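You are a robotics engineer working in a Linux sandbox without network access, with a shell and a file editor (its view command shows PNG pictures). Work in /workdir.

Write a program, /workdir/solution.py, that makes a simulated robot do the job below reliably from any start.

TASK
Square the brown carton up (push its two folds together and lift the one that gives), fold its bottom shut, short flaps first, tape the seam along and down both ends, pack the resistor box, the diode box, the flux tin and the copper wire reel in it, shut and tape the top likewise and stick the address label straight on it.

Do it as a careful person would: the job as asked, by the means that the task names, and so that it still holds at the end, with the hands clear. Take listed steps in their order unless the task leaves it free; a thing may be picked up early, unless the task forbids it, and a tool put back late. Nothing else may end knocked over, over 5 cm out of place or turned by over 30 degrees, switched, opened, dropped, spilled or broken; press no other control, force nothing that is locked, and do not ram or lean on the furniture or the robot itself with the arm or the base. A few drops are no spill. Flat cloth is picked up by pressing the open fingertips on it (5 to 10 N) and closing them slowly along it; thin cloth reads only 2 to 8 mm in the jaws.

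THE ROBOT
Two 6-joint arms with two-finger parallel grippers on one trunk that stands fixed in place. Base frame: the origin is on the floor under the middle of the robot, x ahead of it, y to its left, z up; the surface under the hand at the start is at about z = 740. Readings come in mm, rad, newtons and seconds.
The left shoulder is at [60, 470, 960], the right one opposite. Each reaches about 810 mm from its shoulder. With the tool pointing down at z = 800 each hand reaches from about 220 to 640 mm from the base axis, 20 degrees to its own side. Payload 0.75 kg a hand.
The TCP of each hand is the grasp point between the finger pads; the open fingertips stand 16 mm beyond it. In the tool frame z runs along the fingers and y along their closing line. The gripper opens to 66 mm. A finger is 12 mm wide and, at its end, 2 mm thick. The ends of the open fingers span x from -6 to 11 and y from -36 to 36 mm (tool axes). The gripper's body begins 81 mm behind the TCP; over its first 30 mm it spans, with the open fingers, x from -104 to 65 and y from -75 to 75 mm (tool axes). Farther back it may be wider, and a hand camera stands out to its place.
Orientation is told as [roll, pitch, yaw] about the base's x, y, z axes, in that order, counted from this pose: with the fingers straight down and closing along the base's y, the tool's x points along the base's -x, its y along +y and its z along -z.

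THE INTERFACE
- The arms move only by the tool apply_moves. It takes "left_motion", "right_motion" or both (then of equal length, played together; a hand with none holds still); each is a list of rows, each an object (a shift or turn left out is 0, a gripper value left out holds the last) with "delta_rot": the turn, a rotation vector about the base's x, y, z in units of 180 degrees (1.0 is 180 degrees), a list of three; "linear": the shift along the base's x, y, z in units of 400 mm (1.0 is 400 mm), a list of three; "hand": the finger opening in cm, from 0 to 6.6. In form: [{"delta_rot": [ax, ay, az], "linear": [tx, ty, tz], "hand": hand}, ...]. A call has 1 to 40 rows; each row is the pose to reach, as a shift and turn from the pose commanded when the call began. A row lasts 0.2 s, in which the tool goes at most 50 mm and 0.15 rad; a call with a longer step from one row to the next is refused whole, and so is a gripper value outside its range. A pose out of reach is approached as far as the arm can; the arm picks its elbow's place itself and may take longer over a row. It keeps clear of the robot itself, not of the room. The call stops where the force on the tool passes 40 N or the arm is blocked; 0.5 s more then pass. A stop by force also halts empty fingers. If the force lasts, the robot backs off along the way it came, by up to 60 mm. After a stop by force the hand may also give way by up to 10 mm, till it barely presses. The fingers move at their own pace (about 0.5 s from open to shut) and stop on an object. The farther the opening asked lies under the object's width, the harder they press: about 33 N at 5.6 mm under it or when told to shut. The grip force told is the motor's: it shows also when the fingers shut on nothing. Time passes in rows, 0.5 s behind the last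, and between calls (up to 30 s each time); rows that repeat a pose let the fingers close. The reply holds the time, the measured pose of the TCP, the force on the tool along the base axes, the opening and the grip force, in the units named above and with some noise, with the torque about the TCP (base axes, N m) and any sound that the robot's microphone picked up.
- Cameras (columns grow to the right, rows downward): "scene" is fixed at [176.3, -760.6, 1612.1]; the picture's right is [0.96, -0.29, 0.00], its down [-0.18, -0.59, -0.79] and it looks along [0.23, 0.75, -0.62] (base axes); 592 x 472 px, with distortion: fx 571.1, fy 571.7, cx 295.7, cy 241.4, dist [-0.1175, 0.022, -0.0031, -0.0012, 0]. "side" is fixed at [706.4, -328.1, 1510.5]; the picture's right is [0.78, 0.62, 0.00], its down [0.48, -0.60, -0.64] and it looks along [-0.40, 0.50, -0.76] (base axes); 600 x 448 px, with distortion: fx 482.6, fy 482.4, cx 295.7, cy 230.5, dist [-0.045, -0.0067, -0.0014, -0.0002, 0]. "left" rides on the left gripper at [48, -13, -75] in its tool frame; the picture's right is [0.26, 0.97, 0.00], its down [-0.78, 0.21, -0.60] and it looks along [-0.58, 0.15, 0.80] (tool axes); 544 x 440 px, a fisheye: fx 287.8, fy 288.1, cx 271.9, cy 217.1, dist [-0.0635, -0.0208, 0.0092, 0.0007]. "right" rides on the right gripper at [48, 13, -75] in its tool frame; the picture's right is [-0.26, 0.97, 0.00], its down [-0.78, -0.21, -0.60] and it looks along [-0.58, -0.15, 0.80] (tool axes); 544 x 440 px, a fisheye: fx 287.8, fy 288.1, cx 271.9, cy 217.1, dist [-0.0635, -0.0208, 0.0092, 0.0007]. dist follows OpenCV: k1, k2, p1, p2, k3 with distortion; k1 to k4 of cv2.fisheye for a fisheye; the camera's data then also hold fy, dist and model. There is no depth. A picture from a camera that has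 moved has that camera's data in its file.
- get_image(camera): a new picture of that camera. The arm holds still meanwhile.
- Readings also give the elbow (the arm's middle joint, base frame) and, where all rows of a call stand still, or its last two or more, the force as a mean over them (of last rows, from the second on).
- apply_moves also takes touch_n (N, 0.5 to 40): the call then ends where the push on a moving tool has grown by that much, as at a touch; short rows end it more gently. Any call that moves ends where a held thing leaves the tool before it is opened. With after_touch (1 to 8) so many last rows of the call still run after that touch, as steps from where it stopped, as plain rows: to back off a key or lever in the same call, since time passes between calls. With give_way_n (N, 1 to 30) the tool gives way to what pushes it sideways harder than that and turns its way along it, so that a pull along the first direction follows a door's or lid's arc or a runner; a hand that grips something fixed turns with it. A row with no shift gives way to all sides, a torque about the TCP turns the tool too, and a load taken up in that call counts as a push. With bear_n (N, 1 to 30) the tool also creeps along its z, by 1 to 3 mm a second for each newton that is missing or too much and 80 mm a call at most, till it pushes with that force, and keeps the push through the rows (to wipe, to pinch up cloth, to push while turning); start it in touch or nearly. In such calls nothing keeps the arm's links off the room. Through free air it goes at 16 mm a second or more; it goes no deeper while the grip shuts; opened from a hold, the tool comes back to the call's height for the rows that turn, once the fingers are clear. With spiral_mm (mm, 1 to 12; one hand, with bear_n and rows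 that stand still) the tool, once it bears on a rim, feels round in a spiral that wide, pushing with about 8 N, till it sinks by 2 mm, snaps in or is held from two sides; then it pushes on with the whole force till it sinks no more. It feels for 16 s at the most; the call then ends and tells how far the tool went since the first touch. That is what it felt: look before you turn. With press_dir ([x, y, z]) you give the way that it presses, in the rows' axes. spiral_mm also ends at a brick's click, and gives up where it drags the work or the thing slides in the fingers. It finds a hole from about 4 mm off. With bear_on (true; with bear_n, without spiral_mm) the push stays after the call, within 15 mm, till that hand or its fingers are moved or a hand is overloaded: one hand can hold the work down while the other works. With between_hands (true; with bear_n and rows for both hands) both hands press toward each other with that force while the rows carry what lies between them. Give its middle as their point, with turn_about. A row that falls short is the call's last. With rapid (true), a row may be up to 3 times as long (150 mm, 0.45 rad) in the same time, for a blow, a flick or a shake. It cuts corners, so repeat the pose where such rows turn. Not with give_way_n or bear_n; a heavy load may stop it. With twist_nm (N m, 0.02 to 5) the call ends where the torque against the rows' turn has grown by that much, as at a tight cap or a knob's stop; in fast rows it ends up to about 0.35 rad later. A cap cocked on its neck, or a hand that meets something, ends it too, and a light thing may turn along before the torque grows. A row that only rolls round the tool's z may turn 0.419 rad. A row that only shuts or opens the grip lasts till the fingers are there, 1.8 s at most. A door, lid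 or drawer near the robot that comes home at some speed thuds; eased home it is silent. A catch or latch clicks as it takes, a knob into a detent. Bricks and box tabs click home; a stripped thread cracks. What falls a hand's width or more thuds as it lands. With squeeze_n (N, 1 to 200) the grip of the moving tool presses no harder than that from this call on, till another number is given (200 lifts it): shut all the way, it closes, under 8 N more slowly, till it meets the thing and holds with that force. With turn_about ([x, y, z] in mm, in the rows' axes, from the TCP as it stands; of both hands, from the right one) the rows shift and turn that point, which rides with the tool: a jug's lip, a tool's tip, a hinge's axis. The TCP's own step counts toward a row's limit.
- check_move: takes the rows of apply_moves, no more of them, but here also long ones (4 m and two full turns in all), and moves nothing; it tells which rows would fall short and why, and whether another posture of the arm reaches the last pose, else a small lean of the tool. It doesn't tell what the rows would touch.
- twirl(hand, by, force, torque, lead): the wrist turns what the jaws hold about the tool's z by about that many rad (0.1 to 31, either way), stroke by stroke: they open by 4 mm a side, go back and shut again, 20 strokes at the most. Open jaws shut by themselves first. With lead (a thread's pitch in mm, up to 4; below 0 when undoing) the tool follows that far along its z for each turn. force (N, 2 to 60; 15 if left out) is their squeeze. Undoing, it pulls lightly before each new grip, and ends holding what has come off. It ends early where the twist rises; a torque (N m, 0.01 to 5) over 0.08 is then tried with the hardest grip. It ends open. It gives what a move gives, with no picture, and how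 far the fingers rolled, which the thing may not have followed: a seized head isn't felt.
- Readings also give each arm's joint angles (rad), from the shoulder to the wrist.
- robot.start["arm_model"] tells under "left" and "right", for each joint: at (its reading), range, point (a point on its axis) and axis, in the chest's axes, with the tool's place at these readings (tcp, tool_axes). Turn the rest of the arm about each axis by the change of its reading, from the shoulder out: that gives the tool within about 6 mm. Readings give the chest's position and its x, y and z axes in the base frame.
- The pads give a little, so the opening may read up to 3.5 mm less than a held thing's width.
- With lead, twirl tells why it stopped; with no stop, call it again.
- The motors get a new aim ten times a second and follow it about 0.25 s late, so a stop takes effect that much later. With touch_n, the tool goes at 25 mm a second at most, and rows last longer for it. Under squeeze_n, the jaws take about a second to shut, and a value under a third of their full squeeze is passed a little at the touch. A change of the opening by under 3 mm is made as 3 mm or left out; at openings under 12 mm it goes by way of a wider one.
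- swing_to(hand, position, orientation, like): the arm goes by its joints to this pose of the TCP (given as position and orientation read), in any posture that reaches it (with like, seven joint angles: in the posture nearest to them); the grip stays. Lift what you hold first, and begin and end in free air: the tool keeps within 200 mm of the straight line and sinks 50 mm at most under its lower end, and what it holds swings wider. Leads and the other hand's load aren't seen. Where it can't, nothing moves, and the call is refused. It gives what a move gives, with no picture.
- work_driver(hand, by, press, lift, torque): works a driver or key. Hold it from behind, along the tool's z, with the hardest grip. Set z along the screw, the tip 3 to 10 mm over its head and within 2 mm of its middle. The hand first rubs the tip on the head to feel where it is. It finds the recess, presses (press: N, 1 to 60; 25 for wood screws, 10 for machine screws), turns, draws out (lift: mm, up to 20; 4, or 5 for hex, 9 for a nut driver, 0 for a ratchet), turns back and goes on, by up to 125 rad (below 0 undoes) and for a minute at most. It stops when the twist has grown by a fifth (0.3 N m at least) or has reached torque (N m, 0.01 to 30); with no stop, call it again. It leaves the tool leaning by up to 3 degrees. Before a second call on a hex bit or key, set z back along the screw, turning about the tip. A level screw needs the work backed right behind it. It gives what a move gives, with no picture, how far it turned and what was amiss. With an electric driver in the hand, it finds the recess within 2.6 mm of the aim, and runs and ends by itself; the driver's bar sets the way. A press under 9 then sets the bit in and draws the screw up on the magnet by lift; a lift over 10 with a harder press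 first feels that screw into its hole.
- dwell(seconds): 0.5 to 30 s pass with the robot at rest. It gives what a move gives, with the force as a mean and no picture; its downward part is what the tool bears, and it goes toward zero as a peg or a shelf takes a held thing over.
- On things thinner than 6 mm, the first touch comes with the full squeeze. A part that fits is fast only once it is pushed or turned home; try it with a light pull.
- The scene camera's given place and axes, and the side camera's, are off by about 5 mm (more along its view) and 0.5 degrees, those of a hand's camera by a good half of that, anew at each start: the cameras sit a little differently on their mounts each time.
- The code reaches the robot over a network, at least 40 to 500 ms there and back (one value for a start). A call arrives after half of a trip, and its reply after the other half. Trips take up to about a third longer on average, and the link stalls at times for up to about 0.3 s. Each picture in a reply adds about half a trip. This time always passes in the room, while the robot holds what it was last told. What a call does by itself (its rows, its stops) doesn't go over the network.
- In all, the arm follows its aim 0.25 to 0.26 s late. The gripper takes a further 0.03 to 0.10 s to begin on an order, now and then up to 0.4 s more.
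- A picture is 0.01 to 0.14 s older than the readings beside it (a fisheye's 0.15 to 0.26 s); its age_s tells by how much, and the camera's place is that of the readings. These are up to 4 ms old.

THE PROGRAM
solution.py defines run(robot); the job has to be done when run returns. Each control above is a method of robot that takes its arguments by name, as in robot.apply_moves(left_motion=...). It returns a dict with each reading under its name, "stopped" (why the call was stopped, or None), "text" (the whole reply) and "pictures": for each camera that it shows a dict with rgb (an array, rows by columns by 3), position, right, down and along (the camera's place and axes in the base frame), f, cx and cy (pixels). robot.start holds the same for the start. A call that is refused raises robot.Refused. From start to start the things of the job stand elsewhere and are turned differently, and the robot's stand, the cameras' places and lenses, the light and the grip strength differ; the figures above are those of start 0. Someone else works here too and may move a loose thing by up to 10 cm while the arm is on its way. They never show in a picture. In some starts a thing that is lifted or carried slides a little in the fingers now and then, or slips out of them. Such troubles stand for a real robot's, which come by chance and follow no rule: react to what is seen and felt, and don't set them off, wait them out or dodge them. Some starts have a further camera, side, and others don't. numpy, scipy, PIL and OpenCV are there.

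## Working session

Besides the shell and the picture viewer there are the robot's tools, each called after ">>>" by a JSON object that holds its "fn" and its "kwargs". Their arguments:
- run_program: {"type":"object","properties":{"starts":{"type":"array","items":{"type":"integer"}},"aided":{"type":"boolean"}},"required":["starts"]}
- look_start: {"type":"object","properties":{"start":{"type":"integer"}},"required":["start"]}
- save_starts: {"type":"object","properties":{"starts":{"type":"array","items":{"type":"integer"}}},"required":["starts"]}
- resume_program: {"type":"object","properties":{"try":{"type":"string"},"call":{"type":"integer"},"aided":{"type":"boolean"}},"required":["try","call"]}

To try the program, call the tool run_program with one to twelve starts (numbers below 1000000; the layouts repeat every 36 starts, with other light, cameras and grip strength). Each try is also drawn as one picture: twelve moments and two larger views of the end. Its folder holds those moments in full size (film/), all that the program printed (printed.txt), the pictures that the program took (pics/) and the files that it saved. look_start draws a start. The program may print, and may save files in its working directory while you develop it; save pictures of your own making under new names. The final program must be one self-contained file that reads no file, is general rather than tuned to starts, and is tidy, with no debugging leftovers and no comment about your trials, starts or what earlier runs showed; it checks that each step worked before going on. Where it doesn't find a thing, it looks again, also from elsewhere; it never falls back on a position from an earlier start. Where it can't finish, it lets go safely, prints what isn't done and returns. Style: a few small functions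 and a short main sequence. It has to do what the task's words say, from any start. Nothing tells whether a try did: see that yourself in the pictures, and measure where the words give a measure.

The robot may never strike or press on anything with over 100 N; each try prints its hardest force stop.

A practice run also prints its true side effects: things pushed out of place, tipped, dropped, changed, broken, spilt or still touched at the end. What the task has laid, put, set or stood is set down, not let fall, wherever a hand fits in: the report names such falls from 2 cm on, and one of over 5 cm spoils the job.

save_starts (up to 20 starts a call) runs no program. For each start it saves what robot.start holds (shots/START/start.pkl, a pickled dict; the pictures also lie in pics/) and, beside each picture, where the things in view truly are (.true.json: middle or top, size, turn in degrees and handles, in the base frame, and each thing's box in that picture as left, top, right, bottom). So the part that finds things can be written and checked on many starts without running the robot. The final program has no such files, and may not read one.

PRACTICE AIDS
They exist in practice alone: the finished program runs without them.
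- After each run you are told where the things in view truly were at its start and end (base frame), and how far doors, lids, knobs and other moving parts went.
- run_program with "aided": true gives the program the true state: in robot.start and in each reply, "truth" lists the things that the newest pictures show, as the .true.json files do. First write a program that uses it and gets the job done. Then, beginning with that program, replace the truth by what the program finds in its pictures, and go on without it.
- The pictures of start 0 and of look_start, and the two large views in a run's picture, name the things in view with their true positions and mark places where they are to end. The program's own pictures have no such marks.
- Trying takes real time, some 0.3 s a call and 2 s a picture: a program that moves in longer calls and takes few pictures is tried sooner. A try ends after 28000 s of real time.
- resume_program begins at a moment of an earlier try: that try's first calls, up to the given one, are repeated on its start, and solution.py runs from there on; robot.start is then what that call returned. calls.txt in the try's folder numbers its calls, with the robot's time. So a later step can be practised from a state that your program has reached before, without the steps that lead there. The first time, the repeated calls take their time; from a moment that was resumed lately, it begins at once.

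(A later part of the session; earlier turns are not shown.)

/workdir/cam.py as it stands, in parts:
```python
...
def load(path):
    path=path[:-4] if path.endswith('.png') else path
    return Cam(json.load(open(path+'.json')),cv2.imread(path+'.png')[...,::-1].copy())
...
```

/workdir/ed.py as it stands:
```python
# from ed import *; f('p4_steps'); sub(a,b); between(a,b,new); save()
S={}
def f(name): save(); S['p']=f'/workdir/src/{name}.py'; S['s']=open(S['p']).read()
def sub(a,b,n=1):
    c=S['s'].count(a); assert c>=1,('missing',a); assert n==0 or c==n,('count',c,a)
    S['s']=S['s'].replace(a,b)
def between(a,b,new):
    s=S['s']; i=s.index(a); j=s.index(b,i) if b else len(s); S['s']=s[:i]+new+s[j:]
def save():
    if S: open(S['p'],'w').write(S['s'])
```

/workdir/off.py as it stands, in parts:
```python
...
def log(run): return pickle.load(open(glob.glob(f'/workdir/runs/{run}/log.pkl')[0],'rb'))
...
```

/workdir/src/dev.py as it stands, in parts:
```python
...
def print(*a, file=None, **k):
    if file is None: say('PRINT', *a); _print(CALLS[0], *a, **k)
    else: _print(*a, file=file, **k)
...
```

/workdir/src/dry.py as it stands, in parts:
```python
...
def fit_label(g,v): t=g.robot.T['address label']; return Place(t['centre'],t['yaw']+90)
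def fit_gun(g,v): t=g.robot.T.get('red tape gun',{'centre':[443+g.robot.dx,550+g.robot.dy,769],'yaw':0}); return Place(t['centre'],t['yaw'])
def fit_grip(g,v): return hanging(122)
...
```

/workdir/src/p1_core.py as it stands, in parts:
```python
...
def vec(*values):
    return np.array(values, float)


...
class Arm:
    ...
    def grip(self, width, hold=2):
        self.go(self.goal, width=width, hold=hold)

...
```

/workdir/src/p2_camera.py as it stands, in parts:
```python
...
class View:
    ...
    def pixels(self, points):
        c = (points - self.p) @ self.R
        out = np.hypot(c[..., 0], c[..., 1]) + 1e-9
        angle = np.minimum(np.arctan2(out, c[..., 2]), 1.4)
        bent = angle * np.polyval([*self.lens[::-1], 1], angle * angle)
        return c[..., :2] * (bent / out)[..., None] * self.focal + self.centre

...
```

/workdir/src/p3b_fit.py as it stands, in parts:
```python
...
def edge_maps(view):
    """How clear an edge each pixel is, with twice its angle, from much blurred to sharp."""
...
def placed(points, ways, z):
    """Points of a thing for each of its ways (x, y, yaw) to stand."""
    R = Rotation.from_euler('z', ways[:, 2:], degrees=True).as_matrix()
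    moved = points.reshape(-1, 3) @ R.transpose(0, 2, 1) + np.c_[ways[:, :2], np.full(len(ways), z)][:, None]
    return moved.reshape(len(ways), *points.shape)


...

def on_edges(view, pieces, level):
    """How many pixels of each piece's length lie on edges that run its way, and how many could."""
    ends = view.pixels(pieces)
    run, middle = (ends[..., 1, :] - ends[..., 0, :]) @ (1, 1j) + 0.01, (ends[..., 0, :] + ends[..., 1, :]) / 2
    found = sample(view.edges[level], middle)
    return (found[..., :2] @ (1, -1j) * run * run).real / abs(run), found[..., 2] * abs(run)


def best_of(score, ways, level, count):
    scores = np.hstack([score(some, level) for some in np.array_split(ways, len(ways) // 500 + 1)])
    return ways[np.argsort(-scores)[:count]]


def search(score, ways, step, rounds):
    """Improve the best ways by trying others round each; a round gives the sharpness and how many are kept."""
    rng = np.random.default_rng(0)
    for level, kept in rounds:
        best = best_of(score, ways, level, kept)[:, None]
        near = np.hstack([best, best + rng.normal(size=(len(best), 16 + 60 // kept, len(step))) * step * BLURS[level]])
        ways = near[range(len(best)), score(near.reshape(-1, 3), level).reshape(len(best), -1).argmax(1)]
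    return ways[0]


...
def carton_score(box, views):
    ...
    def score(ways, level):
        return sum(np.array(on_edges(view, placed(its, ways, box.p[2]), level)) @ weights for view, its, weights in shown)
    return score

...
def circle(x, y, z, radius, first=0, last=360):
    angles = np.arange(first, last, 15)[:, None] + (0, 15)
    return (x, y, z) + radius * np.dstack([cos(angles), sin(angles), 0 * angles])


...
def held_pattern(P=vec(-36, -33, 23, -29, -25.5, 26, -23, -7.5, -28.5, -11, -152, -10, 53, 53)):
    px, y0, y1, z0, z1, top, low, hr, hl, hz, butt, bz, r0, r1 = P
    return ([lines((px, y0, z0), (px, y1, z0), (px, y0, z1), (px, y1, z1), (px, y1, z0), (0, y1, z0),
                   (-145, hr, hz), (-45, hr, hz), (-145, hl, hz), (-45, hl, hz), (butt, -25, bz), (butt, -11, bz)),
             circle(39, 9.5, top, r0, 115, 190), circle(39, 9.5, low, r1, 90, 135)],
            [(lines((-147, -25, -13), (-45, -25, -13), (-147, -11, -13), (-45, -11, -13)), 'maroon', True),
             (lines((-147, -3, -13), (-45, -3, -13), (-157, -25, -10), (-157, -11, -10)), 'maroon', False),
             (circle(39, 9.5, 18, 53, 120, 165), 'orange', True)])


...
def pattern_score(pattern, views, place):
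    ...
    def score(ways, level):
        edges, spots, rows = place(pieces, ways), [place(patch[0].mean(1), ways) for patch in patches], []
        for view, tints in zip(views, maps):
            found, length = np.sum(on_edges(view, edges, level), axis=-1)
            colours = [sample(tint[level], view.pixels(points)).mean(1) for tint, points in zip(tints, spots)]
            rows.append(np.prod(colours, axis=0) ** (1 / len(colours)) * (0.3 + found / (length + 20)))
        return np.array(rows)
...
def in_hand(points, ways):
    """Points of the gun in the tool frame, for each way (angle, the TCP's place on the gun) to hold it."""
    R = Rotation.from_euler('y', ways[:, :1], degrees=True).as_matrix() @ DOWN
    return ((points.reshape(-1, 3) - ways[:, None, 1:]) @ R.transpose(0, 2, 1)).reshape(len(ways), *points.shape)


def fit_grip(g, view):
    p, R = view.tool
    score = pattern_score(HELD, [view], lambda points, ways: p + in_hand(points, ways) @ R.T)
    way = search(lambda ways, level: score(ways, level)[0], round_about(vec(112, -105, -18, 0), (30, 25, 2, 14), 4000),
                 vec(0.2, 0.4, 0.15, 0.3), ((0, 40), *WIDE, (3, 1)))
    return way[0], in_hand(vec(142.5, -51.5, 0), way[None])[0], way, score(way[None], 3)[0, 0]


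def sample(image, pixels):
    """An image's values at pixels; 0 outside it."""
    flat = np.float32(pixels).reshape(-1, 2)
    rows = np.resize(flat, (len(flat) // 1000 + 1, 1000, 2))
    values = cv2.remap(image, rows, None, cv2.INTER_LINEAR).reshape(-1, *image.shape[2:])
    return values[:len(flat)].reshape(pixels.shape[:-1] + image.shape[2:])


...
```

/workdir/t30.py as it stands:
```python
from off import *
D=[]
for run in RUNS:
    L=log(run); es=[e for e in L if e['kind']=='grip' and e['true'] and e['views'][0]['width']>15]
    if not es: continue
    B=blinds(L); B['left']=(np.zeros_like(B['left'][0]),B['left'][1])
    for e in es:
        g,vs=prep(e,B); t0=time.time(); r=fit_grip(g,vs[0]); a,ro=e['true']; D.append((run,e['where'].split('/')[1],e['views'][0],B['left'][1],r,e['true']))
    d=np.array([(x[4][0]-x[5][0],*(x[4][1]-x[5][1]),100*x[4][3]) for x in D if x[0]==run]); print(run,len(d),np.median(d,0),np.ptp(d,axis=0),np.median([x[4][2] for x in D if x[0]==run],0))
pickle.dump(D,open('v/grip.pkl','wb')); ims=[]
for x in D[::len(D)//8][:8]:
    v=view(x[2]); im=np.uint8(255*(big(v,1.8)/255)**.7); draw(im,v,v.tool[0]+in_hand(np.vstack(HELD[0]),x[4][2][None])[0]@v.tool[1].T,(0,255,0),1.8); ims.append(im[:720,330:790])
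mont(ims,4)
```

View /workdir/v/a.png

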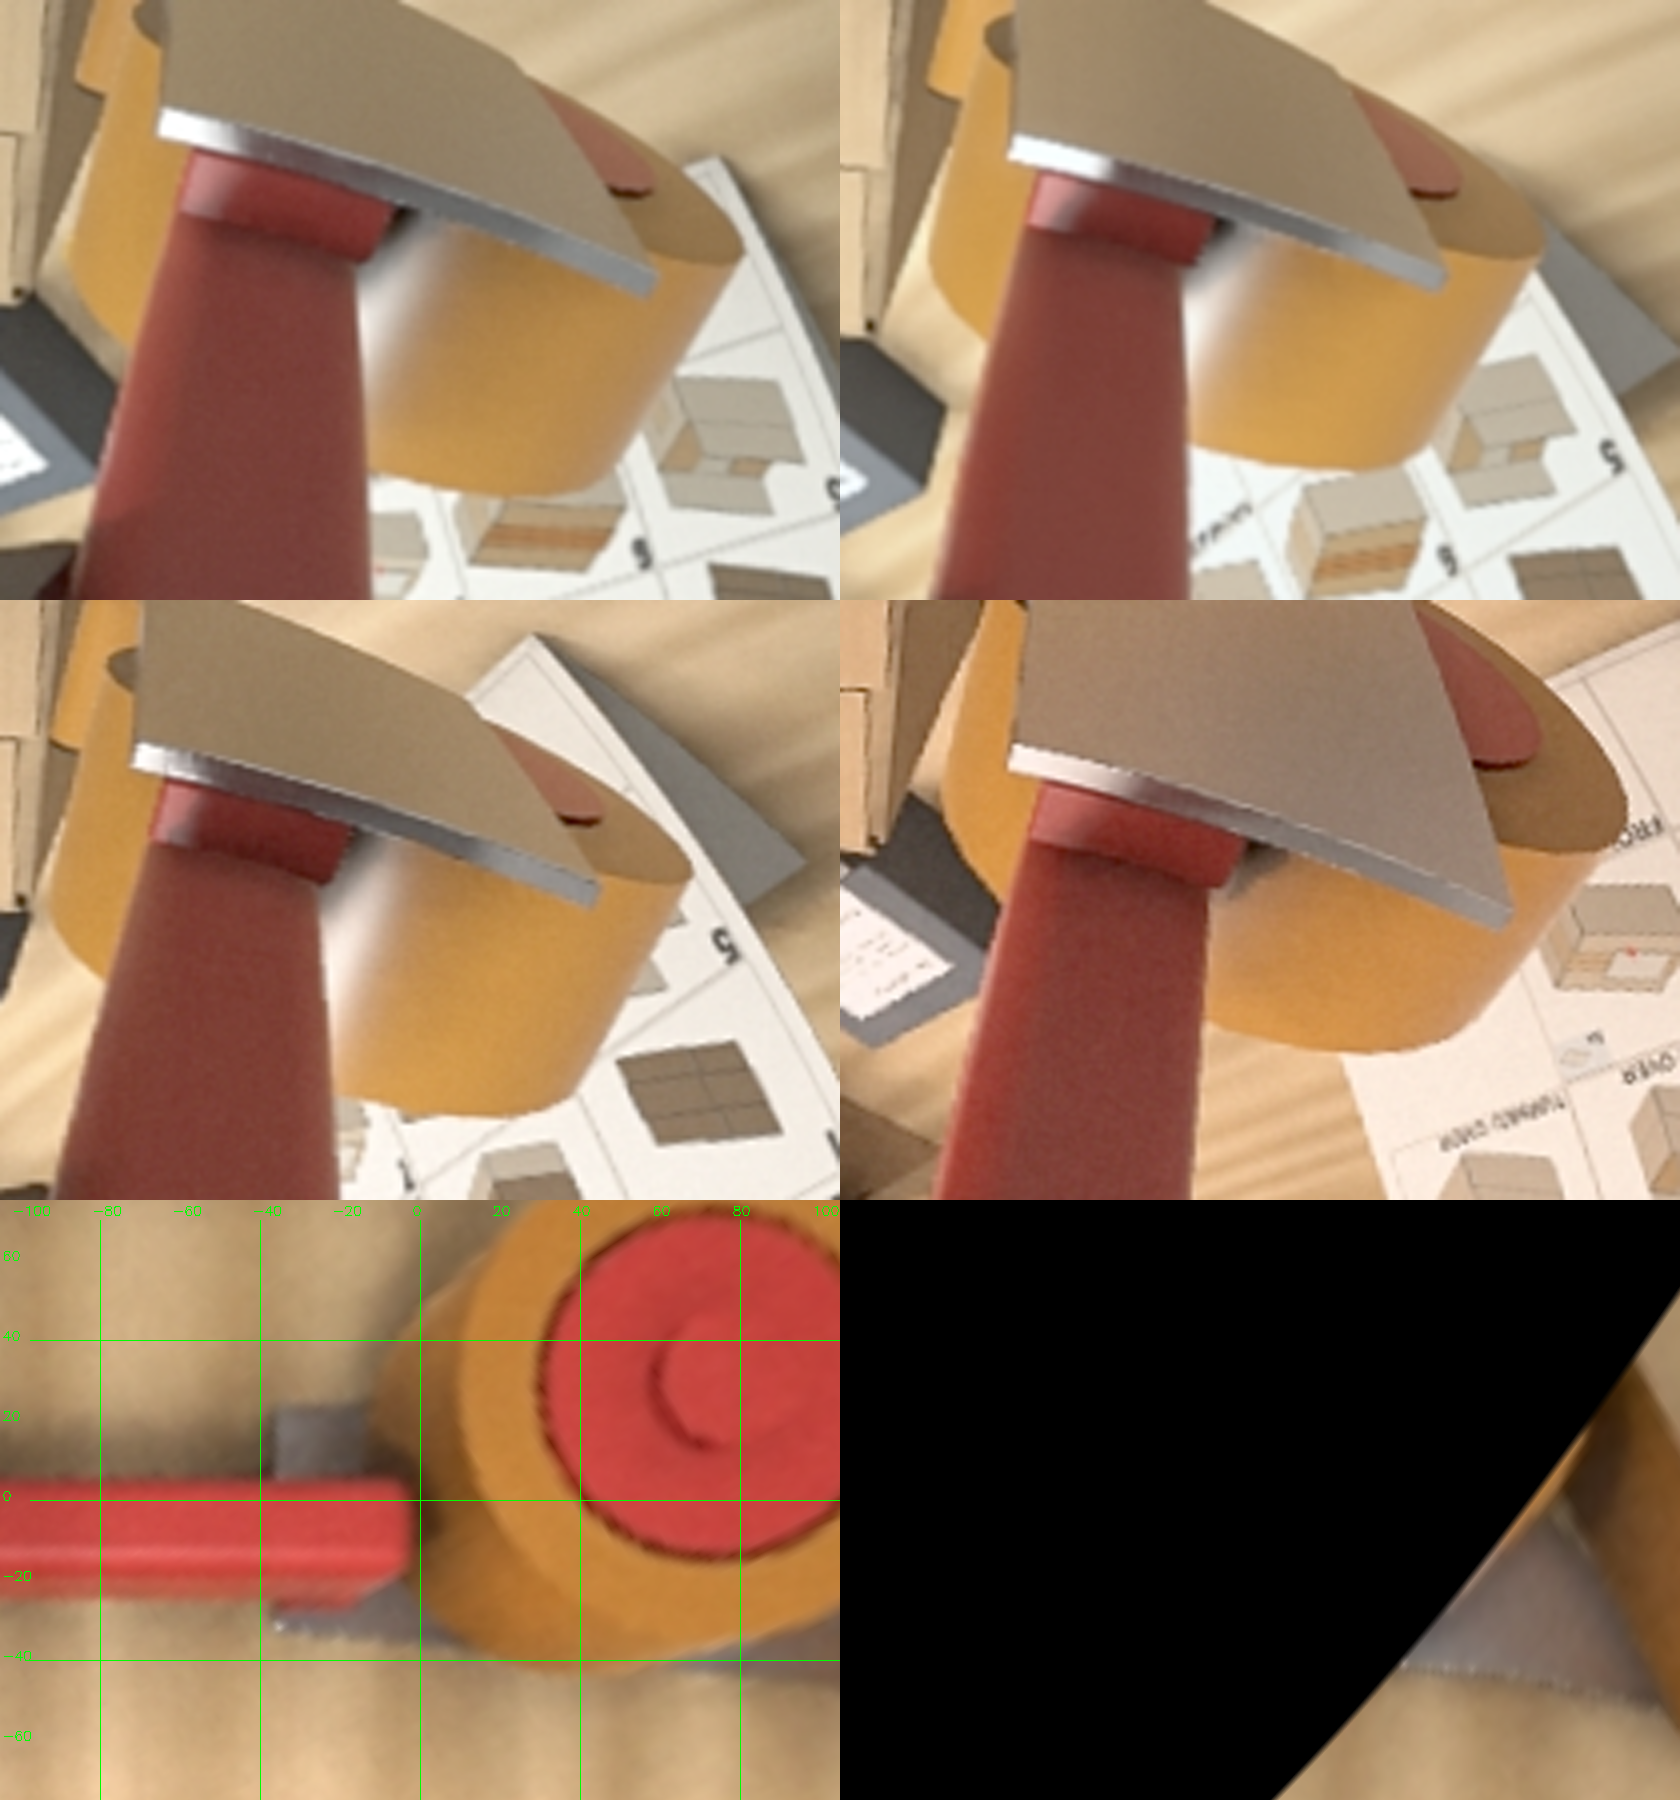

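```bash
cd /workdir; sed -i 's/score(near.reshape(-1, 3), level)/score(np.vstack(near), level)/' src/p3b_fit.py; python3 t30.py
```

```text
086_start24 2 [ -1.5   2.7   0.6  -3.6 132.3] [0.2 0.6 0.1 0.1 5.5] [116.9 -97.3 -17.8 -12.5]Traceback (most recent call last):
  File "/workdir/t30.py", line 8, in <module>
    g,vs=prep(e,B); t0=time.time(); r=fit_grip(g,vs[0]); a,ro=e['true']; D.append((run,e['where'].split('/')[1],e['views'][0],B['left'][1],r,e['true']))
                                                                                       ~~~~~~~~~~~~~~~~~~~~~^^^
IndexError: list index out of range
```

```bash
cd /workdir; sed -i "s/e\['where'\].split('\/')\[1\]/e['where']/" t30.py; python3 t30.py
```

```text
086_start24 2 [ -1.5   2.7   0.6  -3.6 132.3] [0.2 0.6 0.1 0.1 5.5] [116.9 -97.3 -17.8 -12.5]
087_start11 7 [ -2.1  -8.1   2.2   4.7 125.3] [ 2.1  5.6  3.1  9.5 18.9] [ 118.  -102.8  -18.3  -14.4]
087_start24 5 [ -1.6   4.9   1.   -4.  133. ] [ 2.4 11.2  3.4  5.8  9.5] [119.6 -94.3 -18.  -13.9]
087_start25 6 [ -1.5  -2.9  -0.9  -2.9 131.8] [ 1.2  2.1  1.9  3.3 16.6] [124.6 -97.3 -18.6 -14.4]
087_start6 9 [ -0.6  -4.2  -2.2   4.2 133.2] [ 3.4  6.2  1.8 10.8 14.5] [ 119.4 -101.9  -17.8   -6.5]
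088_start1 6 [ -2.2  -9.3   7.2   5.8 138.6] [ 4.5 11.5  6.2 12.8 28.5] [ 116.5 -110.2  -18.9   -3.1]
089_start0 12 [ -3.1  -8.5  -0.4   3.3 144.9] [ 1.6  5.7  5.5  6.7 28. ] [ 116.9 -105.3  -18.    -0.3]
089_start21 11 [ -2.7  -4.8  -3.6   1.5 134.5] [ 2.1  6.5  7.9  4.8 21.9] [ 120.6 -103.5  -17.4   -1.8]
089_start25 4 [ -1.1  -2.4  -0.8  -4.  120.8] [ 4.   9.5  6.5  9.7 37.6] [119.6 -98.4 -19.   -3.7]
089_start28 12 [ -3.3 -17.2   2.9   9.2 138.2] [ 5.3 10.9  4.9  7.8 50.9] [ 117.8 -107.6  -17.9   -1.2]
089_start31 4 [ -2.6 -10.3   1.    3.8 127.1] [ 1.8  4.5  4.1  8.1 28. ] [ 118.2 -107.   -16.8   -3.7]
```

View /workdir/v/a.png

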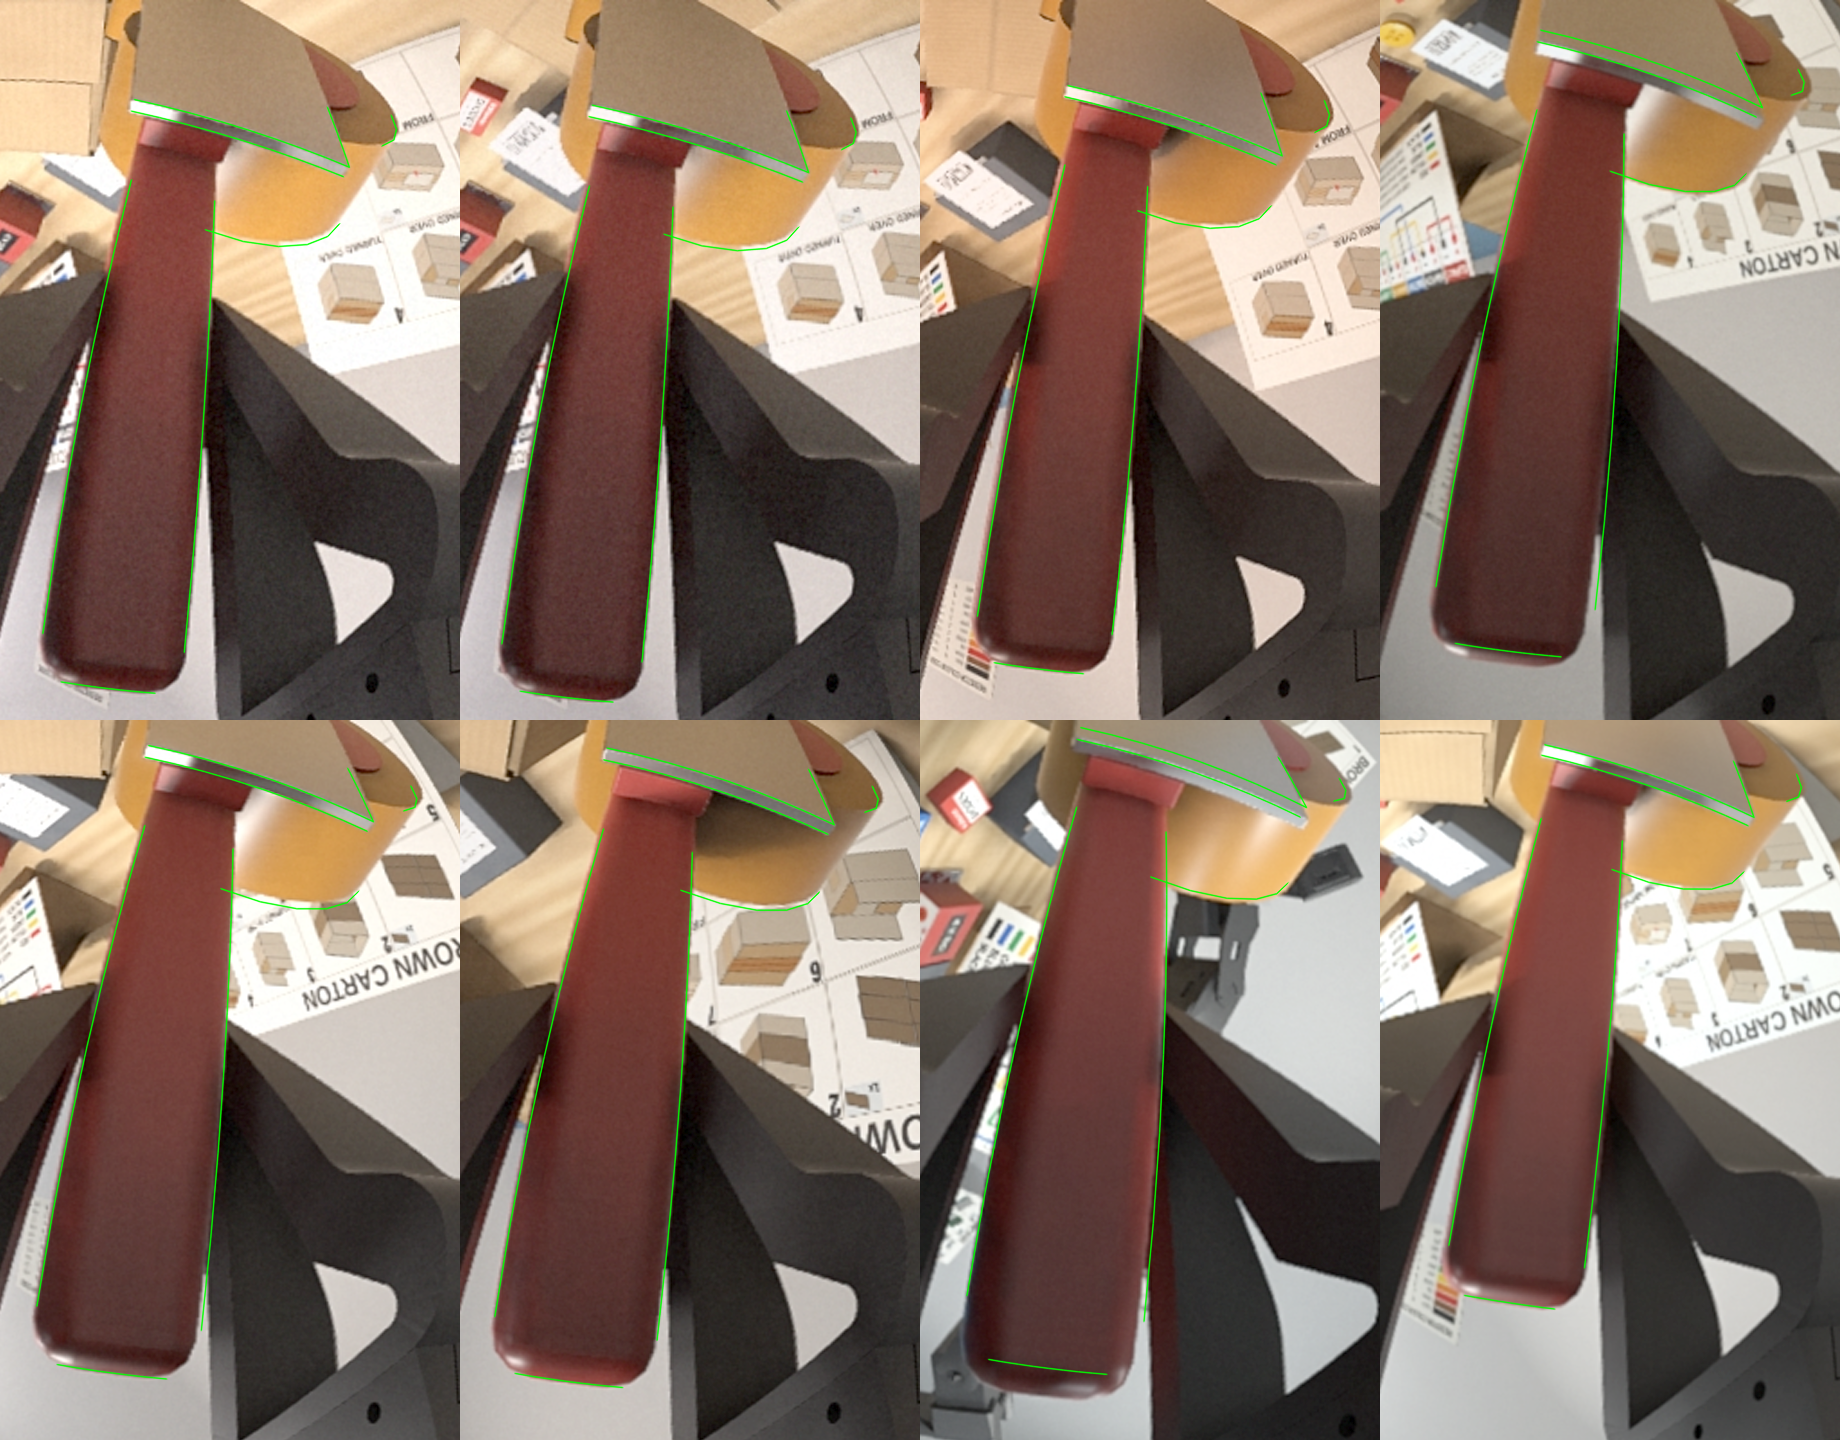

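```bash
cd /workdir; cat > ed1.py <<'E'
from ed import *
f('p3b_fit')
between('def on_edges','def best_of','''def on_edges(view, pieces, level):
    """For each piece: how well it lies on an edge that runs its way, whether it is in view, and its length."""
    ends = view.pixels(pieces)
    run, middle = (ends[..., 1, :] - ends[..., 0, :]) @ (1, 1j) + 0.01, (ends[..., 0, :] + ends[..., 1, :]) / 2
    found = sample(view.edges[level], middle)
    return (found[..., :2] @ (1, -1j) * run / run.conj()).real, found[..., 2], abs(run)


''')
sub("""        return sum(np.array(on_edges(view, placed(its, ways, box.p[2]), level)) @ weights for view, its, weights in shown)
""","""        total = 0
        for view, its, weights in shown:
            found, in_view, length = on_edges(view, placed(its, ways, box.p[2]), level)
            total += np.array([found, in_view]) * length @ weights
        return total
""")
sub("found, length = np.sum(on_edges(view, edges, level), axis=-1)","found, in_view, _ = np.mean(on_edges(view, edges, level), axis=-1)")
sub("(0.3 + found / (length + 20))","(0.3 + found / (in_view + 0.1))")
sub("circle(39, 9.5, top, r0, 115, 190), circle(39, 9.5, low, r1, 90, 135)]","*[circle(39, 9.5, top, r0, 125 + k, 180) for k in (0, 7)], circle(39, 9.5, low, r1, 90, 135)]")
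save()
E
python3 ed1.py
cat > t31.py <<'E'
from off import *
D=pickle.load(open('v/grip.pkl','rb'))[::3]; V=[]
for x in D:
    v=view(x[2]); v.blind=np.zeros(v.rgb.shape[:2],bool); v.wood=x[3]; v.edges=edge_maps(v); V.append(v)
P=vec(-36, -33, 23, -29, -25.5, 26, -23, -7.5, -28.5, -11, -152, -10, 53, 53); W=[fit_grip(None,v)[2] for v in V]
def sc(v,pc,ways,l): return on_edges(v,v.tool[0]+in_hand(pc,ways)@v.tool[1].T,l)[0].mean(-1)
def total(P,re=False):
    pc=np.vstack(held_pattern(P)[0]); s=0
    for k,v in enumerate(V):
        if re: W[k]=search(lambda w,l:sc(v,pc,w,l),W[k][None],vec(.2,.4,.15,.3),[(3,1)]*3)
        s+=sc(v,pc,W[k][None],3)[0]
    return s/len(V)
for it in range(8):
    s=total(P,True)
    for j in (0,2,4,5,6,7,8,10,12,13):
        c=[P+np.eye(14)[j]*d for d in (-1.5,-.7,-.3,0,.3,.7,1.5)]; P=max(c,key=total)
    print(round(s,3),P)
print(np.median([(w[0]-x[5][0],*(in_hand(vec(142.5,-51.5,0),w[None])[0]-x[5][1])) for w,x in zip(W,D)],0))
L=log('088_start1'); print(L[20]['T']['red tape gun'])
E
python3 t31.py
```

```text
1.344 [ -36.3  -33.    23.   -29.   -25.5   26.   -23.    -7.2  -28.8  -11.  -152.   -10.    53.    53.3]
1.428 [ -36.3  -33.    23.   -29.   -25.5   26.   -23.    -7.2  -28.8  -11.  -152.   -10.    53.    53.3]
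1.436 [ -36.3  -33.    23.   -29.   -25.5   26.   -23.    -7.2  -28.8  -11.  -152.   -10.    53.    53.3]
1.438 [ -36.3  -33.    23.   -29.   -25.5   26.   -23.    -7.2  -28.8  -11.  -152.   -10.    53.    53.3]
1.438 [ -36.3  -33.    23.   -29.   -25.5   26.   -23.    -7.2  -28.8  -11.  -152.   -10.    53.    53.3]
1.438 [ -36.3  -33.    23.   -29.   -25.5   26.   -23.    -7.2  -28.8  -11.  -152.   -10.    53.    53.3]
1.438 [ -36.3  -33.    23.   -29.   -25.5   26.   -23.    -7.2  -28.8  -11.  -152.   -10.    53.    53.3]
1.438 [ -36.3  -33.    23.   -29.   -25.5   26.   -23.    -7.2  -28.8  -11.  -152.   -10.    53.    53.3]
[-0.1 -0.9  0.3 -1. ]
{'name': 'red tape gun', 'centre': [498.0, 543.0, 769.0], 'size': [307.0, 125.0, 58.0], 'yaw': -2.0, 'tilt': 0, 'foot_top_z': [740.0, 798.0], 'handles': [[404.0, 529.0, 769.0]]}
```

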